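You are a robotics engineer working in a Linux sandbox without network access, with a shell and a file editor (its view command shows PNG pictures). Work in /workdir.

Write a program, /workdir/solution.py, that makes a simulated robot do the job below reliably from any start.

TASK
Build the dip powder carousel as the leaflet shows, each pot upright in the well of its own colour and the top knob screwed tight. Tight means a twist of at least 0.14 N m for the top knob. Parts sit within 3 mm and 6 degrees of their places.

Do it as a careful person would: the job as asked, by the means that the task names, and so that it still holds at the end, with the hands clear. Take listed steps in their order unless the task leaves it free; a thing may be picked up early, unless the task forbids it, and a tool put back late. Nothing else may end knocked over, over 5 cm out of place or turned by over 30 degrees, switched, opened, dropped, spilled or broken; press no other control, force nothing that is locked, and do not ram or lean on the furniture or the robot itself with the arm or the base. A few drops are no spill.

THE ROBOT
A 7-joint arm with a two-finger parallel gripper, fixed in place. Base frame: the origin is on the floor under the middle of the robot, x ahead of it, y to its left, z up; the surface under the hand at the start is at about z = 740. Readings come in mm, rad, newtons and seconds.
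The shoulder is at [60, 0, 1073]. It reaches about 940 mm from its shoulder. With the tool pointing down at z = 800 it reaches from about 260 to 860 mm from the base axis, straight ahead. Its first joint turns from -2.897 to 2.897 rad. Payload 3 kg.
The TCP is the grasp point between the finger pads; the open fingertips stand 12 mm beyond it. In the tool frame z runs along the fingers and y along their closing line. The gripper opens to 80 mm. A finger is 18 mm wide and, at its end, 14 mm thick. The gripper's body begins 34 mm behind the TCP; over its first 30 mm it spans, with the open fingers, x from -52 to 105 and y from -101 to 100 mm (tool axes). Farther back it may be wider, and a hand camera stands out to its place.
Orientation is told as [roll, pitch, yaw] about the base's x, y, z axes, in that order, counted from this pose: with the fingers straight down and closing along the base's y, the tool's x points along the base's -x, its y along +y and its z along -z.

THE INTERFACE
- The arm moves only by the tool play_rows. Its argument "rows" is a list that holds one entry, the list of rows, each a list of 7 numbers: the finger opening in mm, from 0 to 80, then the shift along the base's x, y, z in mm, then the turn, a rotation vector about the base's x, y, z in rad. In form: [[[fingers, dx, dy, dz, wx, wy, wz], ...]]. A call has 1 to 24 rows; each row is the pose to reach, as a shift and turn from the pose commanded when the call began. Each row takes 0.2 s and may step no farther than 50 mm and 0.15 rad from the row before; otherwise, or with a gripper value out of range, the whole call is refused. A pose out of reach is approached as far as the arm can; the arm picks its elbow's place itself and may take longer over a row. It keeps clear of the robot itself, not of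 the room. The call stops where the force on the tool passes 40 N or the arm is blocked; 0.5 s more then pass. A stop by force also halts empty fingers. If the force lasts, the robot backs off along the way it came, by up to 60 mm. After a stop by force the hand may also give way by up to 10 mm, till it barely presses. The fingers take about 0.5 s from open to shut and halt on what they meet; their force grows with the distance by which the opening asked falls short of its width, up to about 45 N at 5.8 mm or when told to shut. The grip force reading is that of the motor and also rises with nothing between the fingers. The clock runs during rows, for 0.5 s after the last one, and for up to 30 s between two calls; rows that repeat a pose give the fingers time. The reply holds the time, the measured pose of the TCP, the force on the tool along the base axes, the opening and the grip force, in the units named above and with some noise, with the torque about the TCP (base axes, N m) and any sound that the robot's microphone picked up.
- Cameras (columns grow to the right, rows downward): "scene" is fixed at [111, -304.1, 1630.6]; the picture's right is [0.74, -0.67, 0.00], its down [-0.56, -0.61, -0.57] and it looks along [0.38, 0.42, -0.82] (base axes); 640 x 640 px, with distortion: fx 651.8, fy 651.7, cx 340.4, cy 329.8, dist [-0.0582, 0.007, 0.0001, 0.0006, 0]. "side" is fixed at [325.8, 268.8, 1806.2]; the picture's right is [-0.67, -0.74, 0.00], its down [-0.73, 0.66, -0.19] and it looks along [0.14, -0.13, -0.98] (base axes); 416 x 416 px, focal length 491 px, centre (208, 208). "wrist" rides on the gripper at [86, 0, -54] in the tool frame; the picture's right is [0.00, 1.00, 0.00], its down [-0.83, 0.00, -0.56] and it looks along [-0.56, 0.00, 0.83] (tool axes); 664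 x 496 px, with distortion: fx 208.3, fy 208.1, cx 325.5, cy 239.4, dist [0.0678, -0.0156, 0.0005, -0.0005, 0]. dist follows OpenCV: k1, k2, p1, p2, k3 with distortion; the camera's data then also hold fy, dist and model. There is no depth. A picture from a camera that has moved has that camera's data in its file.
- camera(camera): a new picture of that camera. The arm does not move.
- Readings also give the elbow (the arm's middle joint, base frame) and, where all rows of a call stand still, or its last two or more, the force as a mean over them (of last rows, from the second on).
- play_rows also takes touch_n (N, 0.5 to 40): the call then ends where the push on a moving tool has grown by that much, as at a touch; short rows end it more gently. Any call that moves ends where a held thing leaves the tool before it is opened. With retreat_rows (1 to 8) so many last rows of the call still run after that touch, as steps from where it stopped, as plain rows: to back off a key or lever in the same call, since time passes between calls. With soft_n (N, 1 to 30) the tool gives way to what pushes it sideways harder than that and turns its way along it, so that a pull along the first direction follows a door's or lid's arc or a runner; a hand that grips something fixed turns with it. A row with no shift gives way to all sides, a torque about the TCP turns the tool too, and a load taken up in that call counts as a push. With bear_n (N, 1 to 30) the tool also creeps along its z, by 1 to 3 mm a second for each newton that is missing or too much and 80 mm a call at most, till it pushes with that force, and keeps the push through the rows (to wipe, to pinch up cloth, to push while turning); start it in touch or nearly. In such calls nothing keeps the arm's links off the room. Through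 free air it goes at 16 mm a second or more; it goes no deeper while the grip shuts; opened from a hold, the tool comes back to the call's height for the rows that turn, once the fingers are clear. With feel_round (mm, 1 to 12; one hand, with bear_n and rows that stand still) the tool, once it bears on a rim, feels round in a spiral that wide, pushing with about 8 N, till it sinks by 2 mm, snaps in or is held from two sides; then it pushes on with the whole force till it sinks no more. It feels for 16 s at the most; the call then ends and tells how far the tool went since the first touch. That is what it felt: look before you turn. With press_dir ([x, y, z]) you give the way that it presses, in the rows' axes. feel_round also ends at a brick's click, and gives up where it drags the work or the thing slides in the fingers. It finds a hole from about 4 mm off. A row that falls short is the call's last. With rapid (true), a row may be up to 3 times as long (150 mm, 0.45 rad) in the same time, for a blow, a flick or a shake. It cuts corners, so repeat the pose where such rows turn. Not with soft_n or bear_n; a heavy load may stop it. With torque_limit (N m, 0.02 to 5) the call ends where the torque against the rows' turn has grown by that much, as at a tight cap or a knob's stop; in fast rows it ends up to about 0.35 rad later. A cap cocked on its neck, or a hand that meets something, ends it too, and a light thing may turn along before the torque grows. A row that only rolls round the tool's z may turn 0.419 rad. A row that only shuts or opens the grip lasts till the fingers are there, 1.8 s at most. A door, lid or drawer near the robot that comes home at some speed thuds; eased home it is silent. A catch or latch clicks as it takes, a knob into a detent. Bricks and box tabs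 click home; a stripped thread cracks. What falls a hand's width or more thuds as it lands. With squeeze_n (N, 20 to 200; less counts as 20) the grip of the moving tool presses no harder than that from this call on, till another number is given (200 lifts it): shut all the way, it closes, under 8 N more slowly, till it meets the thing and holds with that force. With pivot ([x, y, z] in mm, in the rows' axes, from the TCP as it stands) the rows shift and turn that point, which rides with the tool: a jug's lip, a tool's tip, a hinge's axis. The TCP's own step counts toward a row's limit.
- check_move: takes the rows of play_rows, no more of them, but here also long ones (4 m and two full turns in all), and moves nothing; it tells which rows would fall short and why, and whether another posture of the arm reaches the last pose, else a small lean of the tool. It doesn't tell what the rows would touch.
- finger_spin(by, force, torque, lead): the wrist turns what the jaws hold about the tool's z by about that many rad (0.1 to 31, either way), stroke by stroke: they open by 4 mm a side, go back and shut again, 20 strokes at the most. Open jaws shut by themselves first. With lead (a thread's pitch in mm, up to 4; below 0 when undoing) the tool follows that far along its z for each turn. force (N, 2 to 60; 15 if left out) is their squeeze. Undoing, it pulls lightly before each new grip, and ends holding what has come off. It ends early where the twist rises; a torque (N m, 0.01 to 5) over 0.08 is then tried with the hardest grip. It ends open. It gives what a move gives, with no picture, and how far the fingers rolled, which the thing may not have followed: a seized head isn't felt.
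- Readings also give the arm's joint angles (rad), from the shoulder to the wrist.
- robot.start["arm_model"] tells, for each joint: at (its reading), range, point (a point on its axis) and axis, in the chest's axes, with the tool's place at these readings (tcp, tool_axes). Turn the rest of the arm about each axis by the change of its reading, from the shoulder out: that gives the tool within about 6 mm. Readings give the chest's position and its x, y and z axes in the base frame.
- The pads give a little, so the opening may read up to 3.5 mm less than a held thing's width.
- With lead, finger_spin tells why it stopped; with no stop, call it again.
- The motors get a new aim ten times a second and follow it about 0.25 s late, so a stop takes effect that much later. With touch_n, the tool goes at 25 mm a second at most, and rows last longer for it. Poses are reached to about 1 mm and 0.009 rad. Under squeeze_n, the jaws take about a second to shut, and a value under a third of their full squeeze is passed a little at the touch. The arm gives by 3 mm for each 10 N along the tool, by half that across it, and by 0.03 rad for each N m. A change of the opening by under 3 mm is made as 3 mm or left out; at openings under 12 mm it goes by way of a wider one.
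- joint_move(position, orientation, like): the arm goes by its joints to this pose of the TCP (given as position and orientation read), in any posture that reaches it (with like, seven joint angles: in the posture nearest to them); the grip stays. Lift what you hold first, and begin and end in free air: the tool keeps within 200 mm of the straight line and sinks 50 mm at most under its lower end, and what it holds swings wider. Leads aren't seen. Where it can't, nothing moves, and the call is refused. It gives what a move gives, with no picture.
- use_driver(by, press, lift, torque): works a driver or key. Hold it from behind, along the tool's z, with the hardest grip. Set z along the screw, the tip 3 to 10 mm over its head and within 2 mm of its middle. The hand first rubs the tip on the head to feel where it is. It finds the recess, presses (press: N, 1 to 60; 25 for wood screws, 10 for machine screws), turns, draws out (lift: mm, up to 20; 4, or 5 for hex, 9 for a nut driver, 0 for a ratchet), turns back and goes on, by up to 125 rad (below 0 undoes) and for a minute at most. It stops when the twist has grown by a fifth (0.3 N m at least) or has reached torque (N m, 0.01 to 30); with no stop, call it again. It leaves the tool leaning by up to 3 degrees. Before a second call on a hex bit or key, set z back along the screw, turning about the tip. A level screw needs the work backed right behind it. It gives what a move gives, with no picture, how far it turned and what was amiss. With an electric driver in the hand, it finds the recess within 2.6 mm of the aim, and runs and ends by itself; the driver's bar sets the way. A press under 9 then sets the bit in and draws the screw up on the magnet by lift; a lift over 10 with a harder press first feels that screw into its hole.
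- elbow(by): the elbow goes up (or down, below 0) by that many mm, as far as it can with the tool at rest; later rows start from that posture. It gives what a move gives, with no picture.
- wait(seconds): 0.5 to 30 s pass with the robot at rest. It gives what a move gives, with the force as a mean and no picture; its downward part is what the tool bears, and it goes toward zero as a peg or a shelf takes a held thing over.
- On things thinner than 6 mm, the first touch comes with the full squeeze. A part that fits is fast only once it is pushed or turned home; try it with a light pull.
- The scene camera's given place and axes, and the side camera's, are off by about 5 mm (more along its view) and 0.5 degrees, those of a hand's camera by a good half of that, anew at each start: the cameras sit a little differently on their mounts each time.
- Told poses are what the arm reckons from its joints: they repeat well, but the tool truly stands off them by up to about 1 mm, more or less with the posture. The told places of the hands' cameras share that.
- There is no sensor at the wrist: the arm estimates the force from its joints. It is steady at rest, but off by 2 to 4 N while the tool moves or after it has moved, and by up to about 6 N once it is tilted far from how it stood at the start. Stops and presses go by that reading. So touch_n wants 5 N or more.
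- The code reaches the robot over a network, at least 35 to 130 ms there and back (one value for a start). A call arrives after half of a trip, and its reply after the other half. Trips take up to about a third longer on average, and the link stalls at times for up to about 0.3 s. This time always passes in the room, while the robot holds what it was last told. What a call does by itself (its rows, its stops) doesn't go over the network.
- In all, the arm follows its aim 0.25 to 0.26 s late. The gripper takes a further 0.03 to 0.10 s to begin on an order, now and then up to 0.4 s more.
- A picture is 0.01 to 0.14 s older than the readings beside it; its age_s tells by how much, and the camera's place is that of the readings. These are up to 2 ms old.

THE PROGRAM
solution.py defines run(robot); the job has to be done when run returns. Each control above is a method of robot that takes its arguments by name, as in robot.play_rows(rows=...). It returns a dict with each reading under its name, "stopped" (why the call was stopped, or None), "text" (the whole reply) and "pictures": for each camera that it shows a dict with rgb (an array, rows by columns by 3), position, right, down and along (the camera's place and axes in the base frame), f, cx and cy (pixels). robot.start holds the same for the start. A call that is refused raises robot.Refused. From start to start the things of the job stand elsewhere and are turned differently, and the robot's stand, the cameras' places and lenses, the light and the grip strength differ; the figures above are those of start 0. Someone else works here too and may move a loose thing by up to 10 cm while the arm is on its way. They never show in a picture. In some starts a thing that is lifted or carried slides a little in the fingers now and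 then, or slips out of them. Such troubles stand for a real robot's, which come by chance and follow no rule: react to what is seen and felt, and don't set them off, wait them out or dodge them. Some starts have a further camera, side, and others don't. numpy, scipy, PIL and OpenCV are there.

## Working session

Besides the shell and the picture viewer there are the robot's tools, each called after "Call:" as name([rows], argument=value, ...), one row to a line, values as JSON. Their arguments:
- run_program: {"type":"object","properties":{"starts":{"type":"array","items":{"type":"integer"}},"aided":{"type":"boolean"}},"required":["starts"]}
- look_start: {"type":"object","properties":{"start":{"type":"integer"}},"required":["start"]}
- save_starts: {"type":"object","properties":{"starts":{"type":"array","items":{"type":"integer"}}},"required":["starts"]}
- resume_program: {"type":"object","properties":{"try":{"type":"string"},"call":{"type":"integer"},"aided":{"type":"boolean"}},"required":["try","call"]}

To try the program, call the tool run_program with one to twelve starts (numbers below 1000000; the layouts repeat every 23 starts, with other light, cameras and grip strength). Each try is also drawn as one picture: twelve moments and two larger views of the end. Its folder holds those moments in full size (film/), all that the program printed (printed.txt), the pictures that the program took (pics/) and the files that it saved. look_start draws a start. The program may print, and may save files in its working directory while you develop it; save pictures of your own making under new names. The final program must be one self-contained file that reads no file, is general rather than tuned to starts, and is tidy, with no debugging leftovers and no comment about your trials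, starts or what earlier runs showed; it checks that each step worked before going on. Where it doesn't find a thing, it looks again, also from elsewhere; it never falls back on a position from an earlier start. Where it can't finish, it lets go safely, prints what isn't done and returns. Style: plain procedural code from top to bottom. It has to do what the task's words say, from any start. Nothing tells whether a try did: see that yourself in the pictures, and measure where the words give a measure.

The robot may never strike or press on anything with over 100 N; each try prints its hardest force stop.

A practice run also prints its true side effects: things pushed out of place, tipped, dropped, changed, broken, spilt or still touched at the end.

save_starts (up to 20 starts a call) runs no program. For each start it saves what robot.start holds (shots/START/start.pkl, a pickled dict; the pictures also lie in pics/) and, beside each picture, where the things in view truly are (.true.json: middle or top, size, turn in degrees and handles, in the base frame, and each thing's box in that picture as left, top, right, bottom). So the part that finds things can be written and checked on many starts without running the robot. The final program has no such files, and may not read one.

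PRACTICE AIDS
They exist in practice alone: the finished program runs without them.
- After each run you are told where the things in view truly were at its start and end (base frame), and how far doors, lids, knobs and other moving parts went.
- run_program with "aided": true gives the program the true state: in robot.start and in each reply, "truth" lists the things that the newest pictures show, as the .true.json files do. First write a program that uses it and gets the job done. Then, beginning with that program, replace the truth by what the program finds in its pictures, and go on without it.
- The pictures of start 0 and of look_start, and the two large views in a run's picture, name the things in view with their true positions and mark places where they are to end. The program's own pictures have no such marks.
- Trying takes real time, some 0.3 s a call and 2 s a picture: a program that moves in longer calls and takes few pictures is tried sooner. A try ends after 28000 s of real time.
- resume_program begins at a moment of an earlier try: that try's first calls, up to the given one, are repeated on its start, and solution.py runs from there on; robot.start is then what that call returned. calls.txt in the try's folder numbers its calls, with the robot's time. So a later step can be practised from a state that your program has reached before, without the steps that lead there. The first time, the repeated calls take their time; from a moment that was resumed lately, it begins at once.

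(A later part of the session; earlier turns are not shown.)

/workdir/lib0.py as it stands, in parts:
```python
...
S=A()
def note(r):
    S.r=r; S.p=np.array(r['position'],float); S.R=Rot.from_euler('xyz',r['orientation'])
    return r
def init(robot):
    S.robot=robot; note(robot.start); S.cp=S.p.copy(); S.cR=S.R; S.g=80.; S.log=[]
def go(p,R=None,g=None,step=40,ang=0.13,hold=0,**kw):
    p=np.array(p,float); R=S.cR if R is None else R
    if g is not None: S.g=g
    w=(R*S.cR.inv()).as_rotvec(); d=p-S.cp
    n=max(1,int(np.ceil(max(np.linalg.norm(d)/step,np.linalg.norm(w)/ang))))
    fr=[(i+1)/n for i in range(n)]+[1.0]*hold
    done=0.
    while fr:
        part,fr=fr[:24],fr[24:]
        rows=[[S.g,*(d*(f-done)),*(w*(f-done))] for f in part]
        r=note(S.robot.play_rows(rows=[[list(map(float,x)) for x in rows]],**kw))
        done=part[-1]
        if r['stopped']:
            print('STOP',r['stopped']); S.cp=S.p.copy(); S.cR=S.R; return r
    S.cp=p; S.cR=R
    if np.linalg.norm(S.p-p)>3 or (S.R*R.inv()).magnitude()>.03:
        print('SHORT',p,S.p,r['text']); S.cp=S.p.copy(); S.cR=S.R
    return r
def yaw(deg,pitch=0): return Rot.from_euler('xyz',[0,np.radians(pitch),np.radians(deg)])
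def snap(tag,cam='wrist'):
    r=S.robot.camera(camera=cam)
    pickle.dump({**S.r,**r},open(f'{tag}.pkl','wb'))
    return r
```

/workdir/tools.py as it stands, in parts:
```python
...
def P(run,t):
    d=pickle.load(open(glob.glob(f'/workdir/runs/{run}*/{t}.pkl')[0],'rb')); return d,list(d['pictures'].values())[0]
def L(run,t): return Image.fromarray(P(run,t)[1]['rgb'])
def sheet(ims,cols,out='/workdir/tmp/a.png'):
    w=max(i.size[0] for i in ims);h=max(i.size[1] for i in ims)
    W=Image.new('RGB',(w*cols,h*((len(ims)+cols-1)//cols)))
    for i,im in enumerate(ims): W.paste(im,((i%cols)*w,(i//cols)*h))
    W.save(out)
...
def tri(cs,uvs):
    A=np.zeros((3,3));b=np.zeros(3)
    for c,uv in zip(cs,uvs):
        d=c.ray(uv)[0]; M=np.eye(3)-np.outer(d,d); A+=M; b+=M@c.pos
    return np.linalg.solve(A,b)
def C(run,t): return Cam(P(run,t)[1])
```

```bash
cd /workdir; grep -E "^(grip |lift|over|down|rel|swing|\{)" runs/007_start4/printed.txt | cut -c1-330 | head -24; python3 -c "
from tools import *
sheet([L('007',t) for t in ['hold','over','on','pot0','potin1','done']],2)"
```

```text
grip 6.3 [391.9, -197.0, 770.1] [-0.8, 0.5, 1.1] [-0.04, -0.07, 0.01] 25.4 35.5 None []
lift 7.7 [391.6, -197.2, 909.8] [-0.4, 1.4, -1.8] [-0.34, 0.05, -0.15] 25.4 34.9 None []
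over 13.1 [516.3, -9.8, 900.1] [-0.3, 1.0, -1.2] [-0.35, -0.07, -0.13] 25.1 35.0 None []
down 16.9 [516.1, -9.2, 830.0] [-0.2, 1.2, -1.2] [-0.42, -0.1, -0.15] 25.1 35.4 stopped in row 9: the force on the tool passed its limit at 44 N (the readings are from after the stop); the commanded pose is now the measured one []
rel 19.2 [516.1, -9.5, 832.0] [-0.1, 1.7, -0.8] [-0.37, 0.04, -0.2] 32.0 0.1 None []
{'name': 'white turntable', 'centre': [516.0, -9.0, 776.0], 'size': [164.0, 164.0, 32.0], 'yaw': -48.0, 'tilt': 0, 'foot_top_z': [760.0, 792.0]} {'name': 'carousel foot', 'centre': [516.0, -9.0, 802.0], 'size': [140.0, 140.0, 124.0], 'yaw': -173.0, 'tilt': 0, 'foot_top_z': [740.0, 864.0]}
grip orange 28.1 [344.1, 128.0, 774.3] [0.5, 0.6, 1.9] [-0.3, -0.04, -0.15] 33.3 34.9 None []
down 37.2 [528.1, -65.3, 802.2] [-2.7, 0.6, 2.1] [-0.31, -0.22, -0.04] 32.7 34.7 stopped in row 3: the force on the tool changed by as much as was asked; the commanded pose now lies on the row's line, as far along as the tool got []
swing 44.0 [569.6, -26.5, 804.0] [-0.4, -1.0, -0.4] [-0.08, -0.25, 0.0] 32.3 35.0 None []
{'name': 'white turntable', 'centre': [516.0, -9.0, 776.0], 'size': [164.0, 164.0, 32.0], 'yaw': -48.0, 'tilt': 0, 'foot_top_z': [760.0, 792.0]} [516.0, -9.0, 802.0] {'name': 'orange powder pot', 'centre': [571.0, -26.0, 791.0], 'size': [40.0, 40.0, 34.0], 'yaw': -151.0, 'tilt': 0, 'foot_top_z': [774.0, 808.0]}
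grip red 55.9 [464.0, 225.9, 773.6] [0.0, -0.1, 1.3] [-0.26, -0.07, -0.11] 31.4 35.0 None []
down 63.2 [474.0, -46.9, 801.4] [-1.6, 0.7, 1.2] [-0.24, -0.38, -0.16] 30.7 34.9 stopped in row 4: the force on the tool changed by as much as was asked; the commanded pose now lies on the row's line, as far along as the tool got []
swing 70.0 [527.3, -64.8, 801.9] [-1.6, 0.2, -1.1] [-0.24, -0.3, -0.11] 30.7 35.1 None []
{'name': 'white turntable', 'centre': [516.0, -9.0, 776.0], 'size': [164.0, 164.0, 32.0], 'yaw': -48.0, 'tilt': 0, 'foot_top_z': [760.0, 792.0]} [516.0, -9.0, 802.0] {'name': 'red powder pot', 'centre': [528.0, -65.0, 791.0], 'size': [40.0, 40.0, 34.0], 'yaw': -33.0, 'tilt': 0, 'foot_top_z': [774.0, 808.0]}
grip purple 80.6 [402.2, 224.4, 773.8] [-1.0, 1.3, 1.8] [-0.23, -0.09, -0.16] 30.7 35.7 None []
down 88.1 [461.6, 9.1, 801.7] [-1.7, -0.3, 1.7] [-0.24, -0.27, -0.1] 30.0 34.9 stopped in row 4: the force on the tool changed by as much as was asked; the commanded pose now lies on the row's line, as far along as the tool got []
swing 94.8 [474.4, -48.1, 802.9] [-0.8, 2.3, 0.1] [-0.54, -0.08, -0.24] 30.0 35.2 None []
{'name': 'white turntable', 'centre': [516.0, -9.0, 776.0], 'size': [164.0, 164.0, 32.0], 'yaw': -48.0, 'tilt': 0, 'foot_top_z': [760.0, 792.0]} [516.0, -9.0, 802.0] {'name': 'purple powder pot', 'centre': [474.0, -47.0, 791.0], 'size': [40.0, 40.0, 34.0], 'yaw': -93.0, 'tilt': 0, 'foot_top_z': [774.0, 808.0]}
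grip blue 106.5 [525.9, 160.7, 774.2] [-1.6, 0.5, -0.7] [-0.28, -0.27, -0.12] 30.4 35.0 None []
down 115.7 [505.2, 46.7, 802.1] [-0.6, 1.7, 0.9] [-0.41, -0.09, -0.12] 29.4 34.9 stopped in row 3: the force on the tool changed by as much as was asked; the commanded pose now lies on the row's line, as far along as the tool got []
swing 122.5 [460.9, 8.2, 803.6] [-0.7, 2.0, -1.0] [-0.41, -0.03, -0.28] 29.4 35.1 None []
{'name': 'white turntable', 'centre': [516.0, -9.0, 776.0], 'size': [164.0, 164.0, 32.0], 'yaw': -49.0, 'tilt': 0, 'foot_top_z': [760.0, 792.0]} [516.0, -9.0, 802.0] {'name': 'blue powder pot', 'centre': [461.0, 9.0, 791.0], 'size': [40.0, 40.0, 34.0], 'yaw': -153.0, 'tilt': 0, 'foot_top_z': [774.0, 808.0]}
grip green 132.6 [401.9, 295.7, 774.7] [-1.5, 1.0, -0.2] [-0.3, -0.27, -0.17] 31.7 29.0 None []
down 144.2 [559.1, 28.6, 802.5] [-0.4, 1.8, 0.8] [-0.52, -0.16, 0.03] 31.7 29.3 stopped in row 4: the force on the tool changed by as much as was asked; the commanded pose now lies on the row's line, as far along as the tool got []
```

View /workdir/tmp/a.png

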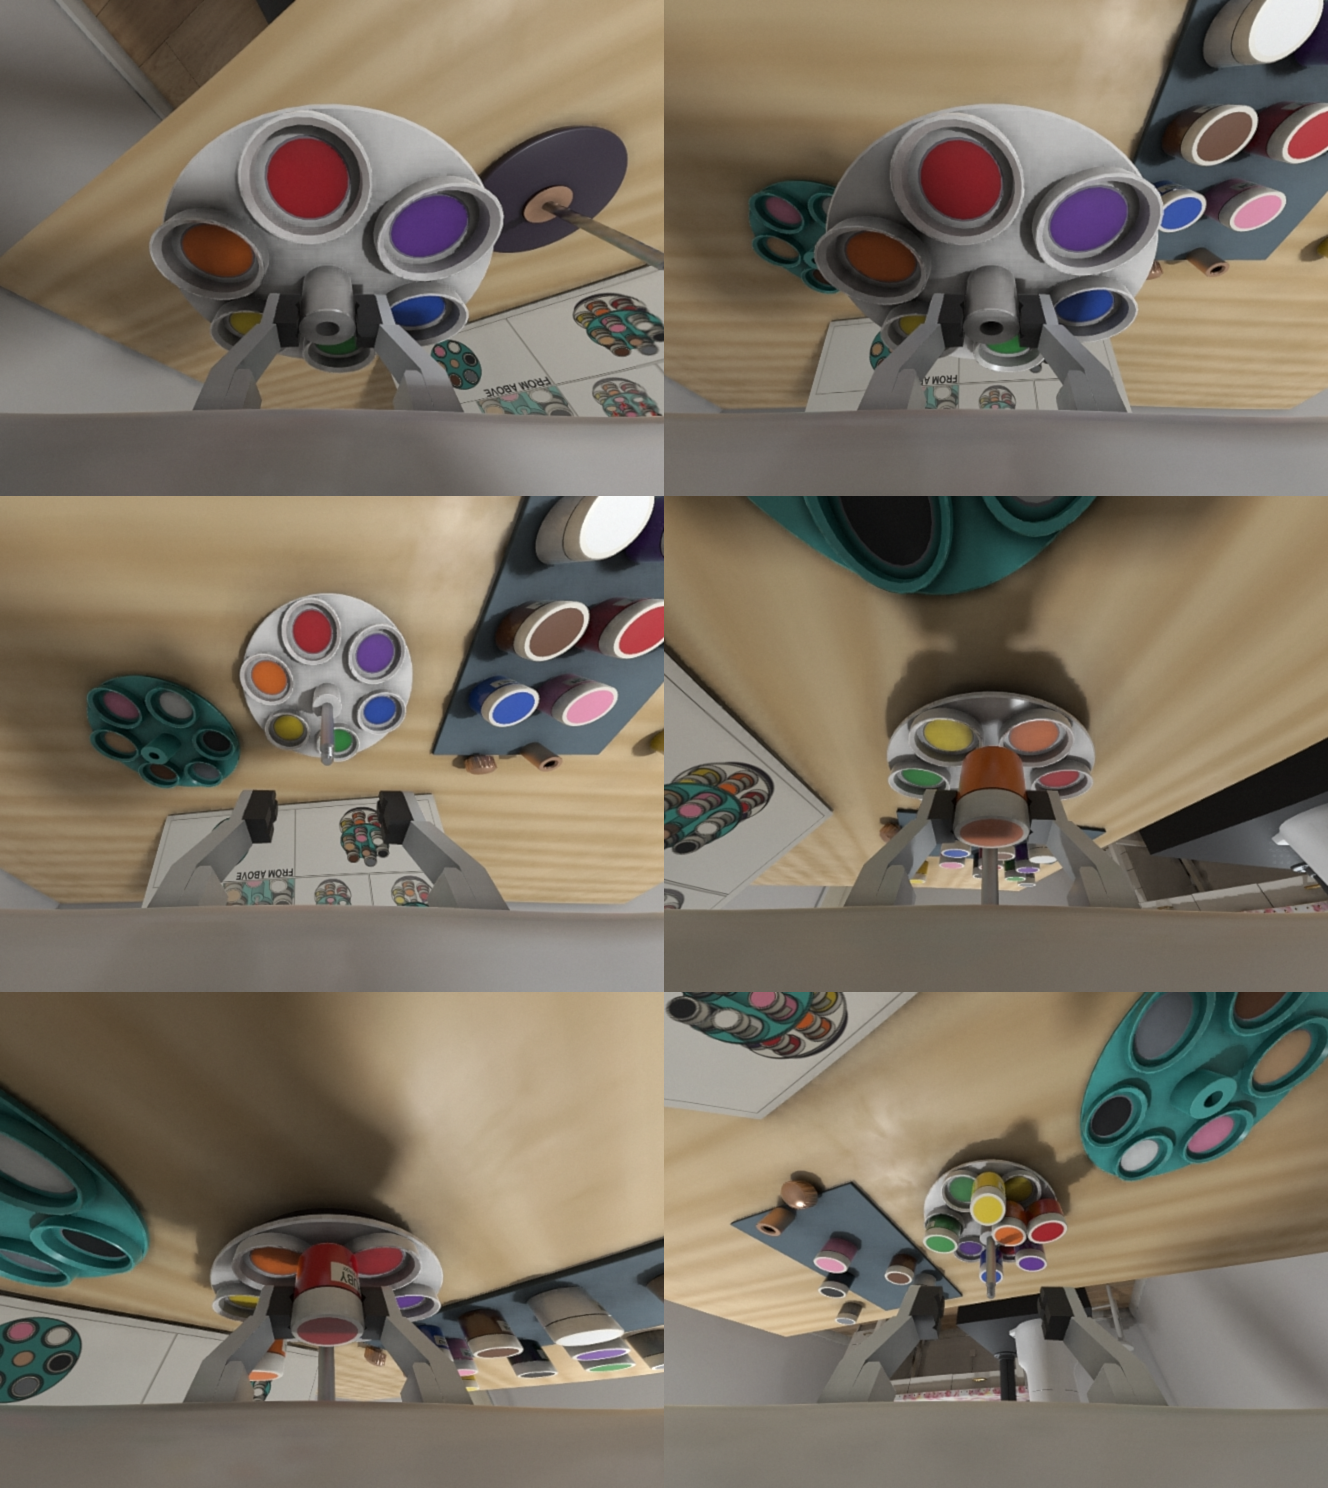

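```bash
cd /workdir; python3 -c "
from tools import *
print(tri([C('007','on'),C('007','done')],[(481,764-496),(798-664,1194-992)]))"
cat >> lib0.py <<'E'
def az(p): return np.degrees(np.arctan2(p[1],p[0]-60))
def T():
    r=S.robot.camera(camera='side'); S.T.update({t['name']:t for t in r['truth']}); return S.T
def c(n): return np.array(S.T[n]['centre'],float)
def show(tag):
    r=S.r; print(tag,r['clock'],r['position'],r['contact_force'],r['wrist_torque'],r['gripper_width'],r['grip_force'],(r['stopped'] or '')[:50],[l for l in r['text'].split('\n') if l.split(':')[0] not in r and not l.startswith('stop')])
def fine(p,R=None):
    go(p,R,hold=1); e=np.array(p)-S.p; go(S.cp+e,hold=1)
def dirv(a): return np.array([np.cos(np.radians(a)),np.sin(np.radians(a)),0])
def tr(*ns):
    T(); print('   ',[(n[:6],S.T[n]['centre'],S.T[n]['yaw'],S.T[n]['tilt']) for n in ns])
E
sed -i "s/print('STOP',r\['stopped'\]); //; s/print('SHORT',p,S.p,r\['text'\])/print('SHORT',p,S.p)/" lib0.py
cat lib0.py > solution.py; cat >> solution.py <<'E'
def run(robot):
    init(robot); S.T={t['name']:t for t in robot.start['truth']}
    w=c('white turntable'); a=az(w)
    go([*w[:2],900],yaw(a),g=40); go([*w[:2],800]); fine([*w[:2],772]); go(S.cp,g=0,hold=2); show('grip'); go(S.cp+[0,0,140])
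    f=c('carousel foot'); go([*f[:2],912],yaw(az(f))); fine([*f[:2],902])
    go([*S.cp[:2],833],touch_n=8,step=5); show('down'); go(S.cp,g=30,hold=3); go(S.cp+[0,0,70],g=50); tr('white turntable')
    for k,(n,g,sq) in enumerate([('red',38,200),('purple',37,200),('blue',36,200),('green',35,200),('yellow',0,20),('orange',39,200)]):
        p=c(n+' powder pot'); go([*p[:2],880],yaw(45,-12),g=52); go([*p[:2],810]); fine(p+[0,0,11]); go(S.cp,g=g,hold=2,squeeze_n=sq); show('grip '+n); go([*S.cp[:2],840]); show('  lifted')
        f=c('carousel foot'); b=S.T['white turntable']['yaw']+240-60*k
        q=f+57*dirv(b); go([*(q+dirv(b)*60)[:2],840],yaw(b+180,-12)); fine([*q[:2],825]); snap(f'pot{k}')
        go(S.cp-[0,0,40],touch_n=5,step=3); show('  down'); snap(f'potin{k}'); go(S.cp+[0,0,1.5]); z=S.cp[2]
        if k<5:
            rows=[[g,*(np.r_[(f+57*dirv(b+7.5*j))[:2],z]-S.cp),0,0,np.radians(7.5*j)] for j in range(1,9)]
            note(robot.play_rows(rows=[[list(map(float,r)) for r in rows]])); S.cp=S.cp+rows[-1][1:4]; S.cR=yaw(60)*S.cR
            show('  swing')
        go(S.cp,g=46,hold=2); go(S.cp+[0,0,40]); go(S.cp+dirv(b+60*(k<5))*30+[0,0,50]); tr('white turntable','carousel foot',n+' powder pot')
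    p=c('spacer sleeve'); go([*p[:2],900],yaw(0),g=40); go([*p[:2],800]); fine(p+[0,0,12]); go(S.cp,g=0,hold=2,squeeze_n=200); show('grip sleeve'); go([*S.cp[:2],905]); snap('sleeve')
    f=c('carousel foot'); fine([*f[:2],897]); snap('sleeve_over'); go([*S.cp[:2],833],touch_n=8,step=5); show('down'); go(S.cp,g=27,hold=3); go(S.cp+[0,0,80],g=40); snap('sleeve_on'); tr('spacer sleeve','white turntable')
    w=c('teal turntable'); d=(S.T['white turntable']['yaw']-S.T['teal turntable']['yaw']+180)%360-180; print(d)
    go([*w[:2],910],yaw(20-d/2)); go([*w[:2],800]); fine([*w[:2],768]); go(S.cp,g=0,hold=2); show('grip teal'); go([*S.cp[:2],912])
    go([*f[:2],912],yaw(20+d/2)); fine([*f[:2],898]); snap('teal_over'); go([*S.cp[:2],842],touch_n=6,step=3); show('down'); go(S.cp,g=34,hold=3); go(S.cp+[0,0,70],g=50); snap('teal_on'); tr('teal turntable','white turntable','carousel foot')
    go([600,170,900],yaw(0,0),g=60); go([640,170,800]); snap('k0'); go([600,170,790]); snap('k1'); go([600,170,795],yaw(-70)); snap('k2'); go([600,170,795],yaw(70)); snap('k3'); go([600,170,900],yaw(0))
E
```

```text
[620.10145429 187.6827389  747.16284886]
```

Call:
run_program(starts=[4], aided=true)

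```text
start 4: the program ran to its end; ended at 207 s after 160 calls; force stops 4, the hardest at 93 N; side effects: none; picture: runs/008_start4/film.png
truly, at the start (base frame, mm): carousel foot middle [516.0, -9.0, 802.0], turned -173.0 degrees; red powder pot middle [464.0, 225.0, 763.0], turned -90.0 degrees; orange powder pot middle [344.0, 128.0, 763.0], turned 95.0 degrees; yellow powder pot middle [586.0, 394.0, 757.0], turned 74.0 degrees; green powder pot middle [402.0, 296.0, 763.0], turned -58.0 degrees; blue powder pot middle [526.0, 161.0, 763.0], turned -90.0 degrees; purple powder pot middle [402.0, 225.0, 763.0], turned -90.0 degrees; white turntable middle [392.0, -197.0, 756.0], turned -83.0 degrees; white powder pot middle [402.0, 161.0, 763.0], turned -90.0 degrees; pink powder pot middle [526.0, 225.0, 763.0], turned -90.0 degrees; beige powder pot middle [330.0, 187.0, 763.0], turned 177.0 degrees; brown powder pot middle [464.0, 161.0, 763.0], turned -90.0 degrees; grey powder pot middle [349.0, 381.0, 757.0], turned -80.0 degrees; black powder pot middle [464.0, 289.0, 763.0], turned -90.0 degrees; teal turntable middle [585.0, -205.0, 756.0], turned -90.0 degrees; spacer sleeve middle [600.0, 239.0, 760.0], turned 79.0 degrees
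truly, at the end (base frame, mm): carousel foot middle [531.0, -83.0, 802.0], turned -162.0 degrees; red powder pot middle [361.0, 10.0, 760.0], turned -58.0 degrees; orange powder pot middle [344.0, 128.0, 763.0], turned 95.0 degrees; yellow powder pot middle [579.0, 30.0, 759.0], turned 138.0 degrees; green powder pot middle [643.0, -48.0, 760.0], turned 118.0 degrees; blue powder pot middle [596.0, 65.0, 760.0], turned 140.0 degrees; purple powder pot middle [420.0, 38.0, 760.0], turned -120.0 degrees; white turntable middle [392.0, -198.0, 756.0], turned -82.0 degrees; white powder pot middle [402.0, 161.0, 763.0], turned -90.0 degrees; pink powder pot middle [526.0, 225.0, 763.0], turned -90.0 degrees; beige powder pot middle [330.0, 187.0, 763.0], turned 177.0 degrees; brown powder pot middle [464.0, 161.0, 763.0], turned -90.0 degrees; grey powder pot middle [349.0, 381.0, 757.0], turned -80.0 degrees; black powder pot middle [464.0, 289.0, 763.0], turned -90.0 degrees; teal turntable middle [531.0, -83.0, 804.0], turned -82.0 degrees; top knob middle [619.0, 184.0, 754.0], turned 81.0 degrees
.8, 0.6, -0.3] [-0.32, -0.09, -0.39] 38.3 13.0  []
  down 106.4 [568.6, -30.8, 785.1] [-0.7, 1.0, 0.1] [-0.25, -0.22, 0.08] 38.3 13.4  []
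  swing 109.5 [562.6, 23.9, 786.9] [-1.2, 1.2, -0.6] [-0.32, -0.13, -0.04] 38.3 12.8  []
SHORT [560.91661296  26.09270409 786.7       ] [562.5  24.1 786.9]
    [('white ', [392.0, -198.0, 756.0], -82.0, 0), ('carous', [516.0, -9.0, 802.0], -173.0, 0), ('green ', [571.0, 29.0, 768.0], 122.0, 3)]
grip yellow 124.4 [586.3, 394.2, 768.3] [-0.3, 0.3, 0.4] [-0.31, -0.08, -0.05] 37.3 18.6  []
  lifted 125.4 [584.9, 394.6, 840.5] [1.1, 0.0, -1.6] [-0.21, -0.05, -0.11] 37.0 17.8  []
  down 131.8 [531.9, -45.9, 832.2] [-0.9, 0.9, 0.3] [-0.36, -0.05, -0.01] 36.0 19.0 stopped in row 3: the force on the tool changed by []
  swing 134.6 [557.8, -45.0, 842.5] [-1.5, 3.7, -2.7] [-0.36, -0.17, -0.1] 36.0 18.4 stopped in row 7: the force on the tool passed its []
SHORT [568.84947971 -30.35257582 833.7       ] [557.9 -45.9 842.9]
    [('white ', [392.0, -198.0, 756.0], -82.0, 0), ('carous', [536.0, -88.0, 805.0], -162.0, 2), ('yellow', [579.0, 30.0, 759.0], 138.0, 90)]
SHORT [344. 128. 880.] [353.1 121.3 881.2]
SHORT [344. 128. 810.] [352.2 122.1 878.4]
SHORT [344. 128. 774.] [352.3 122.  878.4]
SHORT [344. 128. 774.] [352.3 122.  878.4]
grip orange 144.7 [352.2, 122.0, 878.4] [0.5, 0.2, 0.5] [-0.21, -0.09, -0.1] 38.9 0.0  []
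  lifted 145.5 [351.7, 120.9, 876.7] [-1.3, -1.2, 0.1] [-0.05, -0.11, -0.22] 38.9 0.0 stopped in row 1: the arm was blocked (arm near th []
SHORT [ 443.80274183 -160.03239261  840.        ] [352.1 121.8 876.7]
  down 153.8 [491.3, -122.6, 785.0] [0.0, 0.3, -0.2] [-0.1, -0.07, 0.02] 38.9 0.1  []
    [('white ', [392.0, -198.0, 756.0], -82.0, 0), ('carous', [536.0, -88.0, 805.0], -162.0, 2), ('orange', [344.0, 128.0, 763.0], 95.0, 0)]
grip sleeve 165.4 [600.3, 238.5, 772.1] [-0.5, 0.7, -0.2] [-0.2, 0.01, -0.09] 20.8 34.7  []
down 172.3 [536.9, -87.3, 878.8] [-0.8, 3.9, -0.3] [-0.45, 0.02, -0.12] 20.8 34.9 stopped in row 6: the force on the tool changed by []
    [('spacer', [536.0, -88.0, 777.0], 92.0, 2), ('white ', [392.0, -198.0, 756.0], -82.0, 0)]
12.0
grip teal 180.9 [594.6, -218.8, 768.2] [1.0, 1.2, -0.8] [-0.38, -0.14, -0.21] 25.1 35.6  []
down 188.0 [535.9, -89.3, 893.7] [-2.1, 1.6, 2.4] [-0.25, -0.05, -0.04] 25.1 34.4 stopped in row 4: the force on the tool changed by []
    [('teal t', [531.0, -83.0, 804.0], -82.0, 0), ('white ', [392.0, -198.0, 756.0], -82.0, 0), ('carous', [531.0, -83.0, 802.0], -162.0, 0)]
```

```bash
cd /workdir; head -28 runs/008_start4/printed.txt | cut -c1-220
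```

```text
grip 6.3 [391.5, -197.0, 772.0] [-0.2, 0.0, 0.7] [-0.1, -0.07, -0.07] 25.4 35.3  []
down 13.2 [516.2, -9.5, 876.6] [-1.1, 1.5, 0.3] [-0.36, -0.14, 0.01] 0.0 27.4 stopped in row 7: the force on the tool changed by []
    [('white ', [392.0, -198.0, 756.0], -82.0, 0)]
grip red 22.6 [464.7, 224.6, 773.9] [-1.7, 1.8, 0.3] [-0.36, -0.22, -0.17] 38.9 2.9  []
  lifted 23.6 [464.3, 224.7, 839.5] [-0.7, 0.7, -1.1] [-0.09, -0.08, -0.17] 38.9 3.8  []
  down 31.7 [463.1, 12.4, 784.9] [-0.3, 2.4, 0.4] [-0.36, -0.05, -0.16] 38.9 3.6  []
  swing 34.8 [471.3, -43.9, 787.1] [-0.8, 1.4, -1.0] [-0.25, -0.12, -0.32] 38.9 3.8  []
    [('white ', [392.0, -198.0, 756.0], -82.0, 0), ('carous', [516.0, -9.0, 802.0], -173.0, 0), ('red po', [466.0, -52.0, 768.0], -109.0, 5)]
grip purple 45.3 [402.6, 224.6, 773.5] [-1.1, 0.6, 0.9] [-0.22, -0.1, -0.18] 38.6 5.8  []
  lifted 46.3 [401.7, 224.9, 840.0] [-0.8, 0.7, -0.4] [-0.32, -0.05, -0.28] 38.6 5.8  []
  down 56.1 [507.6, 48.0, 785.3] [-0.7, 2.4, 0.7] [-0.45, -0.17, 0.08] 38.6 6.1  []
  swing 59.2 [463.4, 12.9, 787.1] [-1.0, 1.4, 0.0] [-0.22, -0.05, -0.09] 38.6 5.9  []
    [('white ', [392.0, -198.0, 756.0], -82.0, 0), ('carous', [516.0, -9.0, 802.0], -173.0, 0), ('purple', [420.0, 38.0, 760.0], -120.0, 90)]
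grip blue 69.3 [526.1, 161.2, 774.0] [-0.9, -0.2, -0.7] [-0.18, -0.17, -0.07] 38.3 9.3  []
  lifted 70.3 [526.0, 160.9, 839.9] [-0.7, 0.6, 0.4] [-0.3, -0.13, -0.2] 38.3 9.6  []
SHORT [560.91661296  26.09270409 825.        ] [591.   52.6 835.8]
  down 81.4 [560.3, 27.3, 784.8] [0.8, 0.5, 0.6] [-0.3, -0.03, 0.05] 38.3 9.1  []
  swing 83.2 [560.0, 27.3, 786.9] [0.6, 1.2, -0.4] [-0.41, 0.02, -0.1] 38.3 9.6  []
SHORT [508.06713325  47.44527992 786.5       ] [560.   27.3 786.8]
    [('white ', [392.0, -198.0, 756.0], -82.0, 0), ('carous', [516.0, -9.0, 802.0], -173.0, 0), ('blue p', [567.0, 31.0, 768.0], 89.0, 3)]
grip green 96.1 [402.1, 295.9, 774.0] [0.1, 1.2, 0.9] [-0.29, -0.13, -0.08] 38.3 13.3  []
  lifted 97.0 [402.4, 296.0, 840.3] [-0.8, 0.6, -0.3] [-0.32, -0.09, -0.39] 38.3 13.0  []
  down 106.4 [568.6, -30.8, 785.1] [-0.7, 1.0, 0.1] [-0.25, -0.22, 0.08] 38.3 13.4  []
  swing 109.5 [562.6, 23.9, 786.9] [-1.2, 1.2, -0.6] [-0.32, -0.13, -0.04] 38.3 12.8  []
SHORT [560.91661296  26.09270409 786.7       ] [562.5  24.1 786.9]
    [('white ', [392.0, -198.0, 756.0], -82.0, 0), ('carous', [516.0, -9.0, 802.0], -173.0, 0), ('green ', [571.0, 29.0, 768.0], 122.0, 3)]
grip yellow 124.4 [586.3, 394.2, 768.3] [-0.3, 0.3, 0.4] [-0.31, -0.08, -0.05] 37.3 18.6  []
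  lifted 125.4 [584.9, 394.6, 840.5] [1.1, 0.0, -1.6] [-0.21, -0.05, -0.11] 37.0 17.8  []
```

```bash
cd /workdir; python3 - <<'E'
s=open('lib0.py').read()
s=s.replace("print('SHORT',p,S.p);","print('SHORT',p,S.p); assert 0;")
open('lib0.py','w').write(s)
E
cat lib0.py > solution.py; cat >> solution.py <<'E'
def run(robot):
    init(robot); S.T={t['name']:t for t in robot.start['truth']}
    w=c('white turntable'); a=az(w)
    go([*w[:2],900],yaw(a),g=40); go([*w[:2],800])
    for z in [772,772,774,776,768]:
        fine([*w[:2],z]); go(S.cp,g=0,hold=2); go(S.cp+[0,0,4]); show(f'lift {z}'); go(S.cp+[0,0,30]); show('   more'); 
        if z!=768: go([*w[:2],z+1]); go(S.cp,g=40,hold=2)
    go([*w[:2],912]); assert S.r['gripper_width']>20
    f=c('carousel foot'); go([*f[:2],912],yaw(az(f))); fine([*f[:2],898])
    go([*S.cp[:2],833],touch_n=8,step=5); show('down'); go(S.cp,g=30,hold=3); go(S.cp+[0,0,70],g=50); tr('white turntable')
    for k,n in enumerate(['red','purple','blue','green','yellow','orange']):
        g=35.5
        p=c(n+' powder pot'); go([*p[:2],890],yaw(45,-12),g=52); go([*p[:2],810]); fine(p+[0,0,10]); go(S.cp,g=g,hold=2); go([*S.cp[:2],840]); show('lifted '+n); assert S.r['grip_force']>4
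        f=c('carousel foot'); b=S.T['white turntable']['yaw']+240-60*k
        q=f+57*dirv(b); go([*(q+dirv(b)*60)[:2],840],yaw(b+180,-12)); fine([*q[:2],825]); snap(f'pot{k}')
        go([*S.cp[:2],795],touch_n=5,step=5); go([*S.cp[:2],788],touch_n=5,step=1); show('  down'); snap(f'potin{k}'); go(S.cp+[0,0,1.5]); z=S.cp[2]
        if k<5:
            rows=[[g,*(np.r_[(f+57*dirv(b+7.5*j))[:2],z]-S.cp),0,0,np.radians(7.5*j)] for j in range(1,9)]
            note(robot.play_rows(rows=[[list(map(float,r)) for r in rows]])); S.cp=S.cp+rows[-1][1:4]; S.cR=yaw(60)*S.cR
            show('  swing')
        go(S.cp,g=46,hold=2); go(S.cp+[0,0,40]); go(S.cp+dirv(b+60*(k<5))*30+[0,0,60]); snap(f'after{k}'); tr('white turntable','carousel foot',n+' powder pot')
    p=c('spacer sleeve'); go([*p[:2],900],yaw(0),g=40); go([*p[:2],800]); fine(p+[0,0,10]); go(S.cp,g=0,hold=2); show('grip sleeve'); go([*S.cp[:2],905]); snap('sleeve')
    f=c('carousel foot'); fine([*f[:2],897]); snap('sleeve_over'); go([*S.cp[:2],833],touch_n=8,step=5); show('down'); go(S.cp,g=27,hold=3); go(S.cp+[0,0,80],g=40); snap('sleeve_on'); tr('spacer sleeve','white turntable')
    w=c('teal turntable'); d=(S.T['white turntable']['yaw']-S.T['teal turntable']['yaw']+180)%360-180; print(d)
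    go([*w[:2],910],yaw(20-d/2)); go([*w[:2],800]); fine([*w[:2],768]); go(S.cp,g=0,hold=2); show('grip teal'); go([*S.cp[:2],912])
    go([*f[:2],912],yaw(20+d/2)); fine([*f[:2],898]); snap('teal_over'); go([*S.cp[:2],852],touch_n=6,step=4); go([*S.cp[:2],842],touch_n=6,step=1); show('down'); go(S.cp,g=34,hold=3); go(S.cp+[0,0,70],g=50); snap('teal_on'); tr('teal turntable','white turntable','carousel foot')
    go([619,184,900],yaw(0,0),g=60); go([660,184,800]); snap('k0'); go([619,184,795]); snap('k1'); go([619,184,800],yaw(-70)); snap('k2'); go([619,184,800],yaw(70)); snap('k3'); go([619,184,900],yaw(0))
E
```

```text
(no output)
```

Call:
run_program(starts=[4], aided=true)

```text
start 4: the program crashed; ended at 79 s after 69 calls; force stops 2, the hardest at 85 N; side effects: none; picture: runs/009_start4/film.png
truly, at the start (base frame, mm): carousel foot middle [516.0, -9.0, 802.0], turned -173.0 degrees; red powder pot middle [464.0, 225.0, 763.0], turned -90.0 degrees; orange powder pot middle [344.0, 128.0, 763.0], turned 95.0 degrees; yellow powder pot middle [586.0, 394.0, 757.0], turned 74.0 degrees; green powder pot middle [402.0, 296.0, 763.0], turned -58.0 degrees; blue powder pot middle [526.0, 161.0, 763.0], turned -90.0 degrees; purple powder pot middle [402.0, 225.0, 763.0], turned -90.0 degrees; white turntable middle [392.0, -197.0, 756.0], turned -83.0 degrees; white powder pot middle [402.0, 161.0, 763.0], turned -90.0 degrees; pink powder pot middle [526.0, 225.0, 763.0], turned -90.0 degrees; beige powder pot middle [330.0, 187.0, 763.0], turned 177.0 degrees; brown powder pot middle [464.0, 161.0, 763.0], turned -90.0 degrees; grey powder pot middle [349.0, 381.0, 757.0], turned -80.0 degrees; black powder pot middle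 [464.0, 289.0, 763.0], turned -90.0 degrees; teal turntable middle [585.0, -205.0, 756.0], turned -90.0 degrees; spacer sleeve middle [600.0, 239.0, 760.0], turned 79.0 degrees
truly, at the end (base frame, mm): carousel foot middle [516.0, -9.0, 802.0], turned -173.0 degrees; orange powder pot middle [344.0, 128.0, 763.0], turned 95.0 degrees; yellow powder pot middle [586.0, 394.0, 757.0], turned 74.0 degrees; green powder pot middle [402.0, 296.0, 763.0], turned -58.0 degrees; blue powder pot middle [526.0, 161.0, 763.0], turned -90.0 degrees; purple powder pot middle [435.0, 220.0, 763.0], turned -91.0 degrees; white turntable middle [516.0, -8.0, 776.0], turned 12.0 degrees; white powder pot middle [402.0, 161.0, 763.0], turned -90.0 degrees; pink powder pot middle [526.0, 225.0, 763.0], turned -90.0 degrees; beige powder pot middle [330.0, 187.0, 763.0], turned 177.0 degrees; brown powder pot middle [464.0, 161.0, 763.0], turned -90.0 degrees; grey powder pot middle [349.0, 381.0, 757.0], turned -80.0 degrees; black powder pot middle [464.0, 289.0, 763.0], turned -90.0 degrees; teal turntable middle [585.0, -205.0, 756.0], turned -90.0 degrees; spacer sleeve middle [600.0, 239.0, 760.0], turned 79.0 degrees; top knob middle [619.0, 184.0, 754.0], turned 81.0 degrees
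lift 772 7.1 [391.2, -196.9, 775.5] [-0.8, 0.2, -2.6] [-0.29, -0.1, -0.17] 25.4 34.9  []
   more 7.8 [391.8, -196.7, 805.7] [0.4, 1.3, -3.2] [-0.29, 0.0, -0.22] 25.4 35.0  []
lift 772 14.5 [392.5, -197.0, 774.7] [-0.1, -0.2, -1.8] [-0.1, -0.06, -0.27] 25.4 34.9  []
   more 15.3 [391.8, -196.3, 805.5] [-1.8, 1.5, -2.5] [-0.32, -0.27, -0.18] 25.4 34.6  []
lift 774 21.5 [392.0, -197.6, 778.1] [0.2, 1.5, -2.7] [-0.27, -0.07, -0.31] 25.4 35.2  []
   more 22.3 [391.4, -196.9, 808.1] [0.0, 0.4, -1.7] [-0.2, -0.1, -0.18] 25.4 34.9  []
lift 776 28.6 [391.8, -197.1, 779.5] [-0.7, 0.4, -1.9] [-0.25, -0.14, -0.2] 25.4 34.8  []
   more 29.4 [391.9, -197.1, 810.2] [-0.1, 0.5, -2.3] [-0.29, -0.09, -0.21] 25.4 35.1  []
lift 768 36.0 [391.4, -197.1, 771.7] [-0.7, 0.2, -2.2] [-0.27, -0.16, -0.14] 25.4 35.1  []
   more 36.8 [391.7, -196.9, 802.1] [-2.2, 0.9, -1.8] [-0.28, -0.23, -0.1] 25.4 35.0  []
down 46.6 [517.0, -9.6, 833.5] [2.6, 2.8, 1.5] [-0.32, -0.09, -0.02] 25.1 34.7  []
    [('white ', [516.0, -9.0, 776.0], -47.0, 0)]
lifted red 56.3 [464.2, 224.6, 839.9] [-1.1, 0.6, 0.8] [-0.2, -0.06, -0.12] 38.0 12.6  []
  down 64.8 [460.6, -22.0, 791.3] [-0.8, 1.3, 1.4] [-0.35, -0.16, -0.19] 38.3 12.6 stopped in row 7: the force on the tool changed by []
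  swing 67.9 [499.1, -64.2, 792.1] [-1.3, 0.8, -0.4] [-0.27, -0.13, -0.1] 38.0 12.9  []
    [('white ', [516.0, -8.0, 776.0], 12.0, 0), ('carous', [516.0, -9.0, 802.0], -173.0, 0), ('red po', [499.0, -63.0, 782.0], -62.0, 0)]
lifted purple 78.7 [402.5, 225.6, 839.1] [-1.3, 0.9, -0.2] [-0.29, -0.28, -0.23] 35.3 0.1  []
Traceback (most recent call last):
  File "solution.py", line 57, in run
    p=c(n+' powder pot'); go([*p[:2],890],yaw(45,-12),g=52); go([*p[:2],810]); fine(p+[0,0,10]); go(S.cp,g=g,hold=2); go([*S.cp[:2],840]); show('lifted '+n); assert S.r['grip_force']>4
                                                                                                                                                                     ^^^^^^^^^^^^^^^^^^^
AssertionError
```

```bash
cd /workdir; tail -14 runs/009_start4/calls.txt; ls runs/009_start4/film; python3 -c "
from tools import *
import glob
fs=sorted(glob.glob('runs/009_start4/film/*.png'))
for t in ['after0','pot0']:
    d,p=P('009',t); print(d['position'],p['position'],d['joint angles'])
sheet([Image.open(f) for f in fs[-2:]],2)"
```

```text
56 64.9 s camera
57 65.7 s play_rows
58 67.9 s play_rows
59 69.1 s play_rows
60 69.9 s play_rows
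61 70.9 s play_rows
62 70.9 s camera
63 71.0 s camera
64 73.4 s play_rows
65 74.6 s play_rows
66 75.5 s play_rows
67 76.4 s play_rows
68 77.7 s play_rows
69 78.7 s play_rows
00_0s.png
01_6s.png
02_17s.png
03_23s.png
04_29s.png
05_35s.png
06_47s.png
07_52s.png
08_59s.png
09_65s.png
10_76s.png
11_79s.png
[490.3, -92.3, 892.1] [ 461.9 -184.2  927.8] [-0.393, 0.016, 0.148, 2.59, 0.403, 0.562, -1.859]
[460.5, -21.8, 825.9] [367.  -44.  861.9] [0.038, 0.148, 0.054, 2.763, 0.836, 0.033, -0.969]
```

View /workdir/runs/009_start4/film.png

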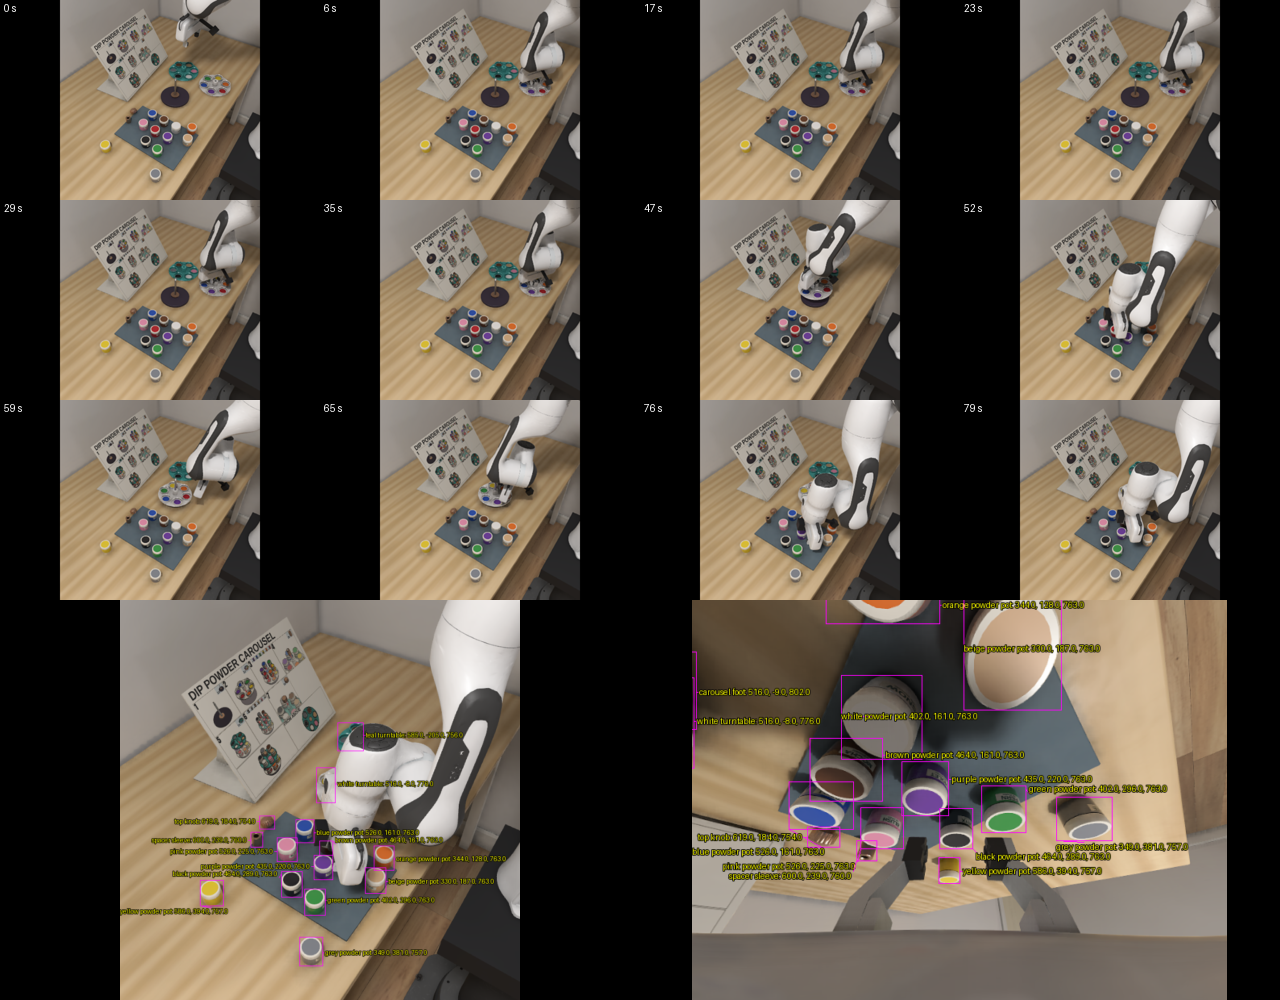

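```bash
cd /workdir; mkdir -p src; cat > lib1.py <<'E'
import numpy as np, pickle
from types import SimpleNamespace
from scipy.spatial.transform import Rotation as Rot
UP=np.array([0,0,1.]); DOWN_TOOL=np.diag([-1.,1.,-1.]); SHOULDER=np.array([60.,0,1073])
arm=SimpleNamespace()
def unit(a): return np.array([np.cos(a),np.sin(a),0.])
def wrap(a): return (a+np.pi)%(2*np.pi)-np.pi
def bearing(p): return np.arctan2(p[1]-SHOULDER[1],p[0]-SHOULDER[0])
def radius(p): return np.hypot(p[1]-SHOULDER[1],p[0]-SHOULDER[0])
def hand(heading,lean=0.): return Rot.from_euler('xyz',[0,-lean,heading])
def note(r):
    arm.reply=r; arm.pos=np.array(r['position'],float); arm.rot=Rot.from_euler('xyz',r['orientation']); return r
def split(pos,rot):
    x,y,z,w=rot.as_quat(); h=2*np.arctan2(z,w)
    return np.r_[bearing(pos),radius(pos),pos[2],wrap(h-bearing(pos)-.8)+.8,(hand(-h)*rot).as_rotvec()[:2]]
def join(s): return np.r_[(SHOULDER+s[1]*unit(s[0]))[:2],s[2]],hand(s[0]+s[3])*Rot.from_rotvec([s[4],s[5],0])
def play(poses,**o):
    while poses:
        part,poses=poses[:20],poses[20:]
        rows=[[float(arm.jaws),*map(float,p-arm.aim),*map(float,(r*arm.aim_rot.inv()).as_rotvec())] for p,r in part]
        r=note(arm.robot.play_rows(rows=[rows],**o)); arm.aim,arm.aim_rot=part[-1]
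        if r['stopped'] or 'out of reach' in r['text']:
            print('STOP',r['text']); arm.aim,arm.aim_rot=arm.pos,arm.rot; return False
    return True
def travel(pos,rot,jaws=None):
    if jaws is not None: arm.jaws=jaws
    a,b=split(arm.aim,arm.aim_rot),split(np.array(pos,float),rot); d=b-a
    n=int(max(np.linalg.norm([d[0]*max(a[1],b[1]),d[1],d[2]])/45,(abs(d[0]+d[3])+np.linalg.norm(d[4:]))/.135))+1
    return play([join(a+d*min(k,n)/n) for k in range(1,n+3)])
def snap(tag,cam='wrist'):
    r=arm.robot.camera(camera=cam); pickle.dump({**arm.reply,**r},open(f'{tag}.pkl','wb')); return r
def init(robot):
    arm.robot=robot; note(robot.start); arm.aim,arm.aim_rot=arm.pos,arm.rot; arm.jaws=80
def eye(cam,heading,lean):
    r=hand(heading,lean); return np.array(cam,float)-r.as_matrix()@DOWN_TOOL@[86,0,-54],r
E
cat lib1.py > solution.py; cat >> solution.py <<'E'
def run(robot):
    init(robot); T={t['name']:t for t in robot.start['truth']}
    def look(tag):
        r=snap(tag); T.update({t['name']:t for t in r['truth']})
    c=robot.start['pictures']['scene']; a0=bearing(c['position']+c['along']*(740-c['position'][2])/c['along'][2])
    for i,(a,r,z) in enumerate([(-.55,540,1090),(0,560,1090),(.5,580,1090),(.3,700,1090)]):
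        travel(*eye([*(SHOULDER+r*unit(a0+a))[:2],z],a0+a,-.33)); look(f'sv{i}')
    pots=[n for n in T if 'pot' in n]; pots.sort(key=lambda n:-(T[n]['tilt']+20*('white' in n)+3*('grey' in n)+2*('black' in n)+('beige' in n)))
    for n in ['spacer sleeve','top knob']+pots[:4]+['teal turntable','white turntable']:
        if n not in T: print('no',n); continue
        for i in range(3):
            p=np.array([*T[n]['centre'][:2],T[n]['foot_top_z'][1]]); a=bearing(p); far=max(0,radius(p)-690)
            if i==0: pose=eye(p+[0,0,190]-far*unit(a),a,-.25+far/800)
            elif i==1: pose=(p+[0,0,110],hand(a+.9*(far<60),far/330))
            else: pose=(p+[0,0,35],hand(a+.9*(far<60),max(far/330,.2*('pot' in n))))
            if i==1: travel(pose[0]*[1,1,0]+[0,0,905],pose[1])
            travel(*pose); look(f"{n.split()[0 if 'pot' in n else 1]}{n[0]*('turn' in n)}_{i}")
        travel(arm.aim*[1,1,0]+[0,0,905],arm.aim_rot)
    print(arm.reply['joint angles']); print(robot.check_move(rows=[[[80,100,0,0,0,0,0]]])); print(robot.check_move(rows=[[[80,700,0,0,0,0,0]]])['text'])
E
```

```text
(no output)
```

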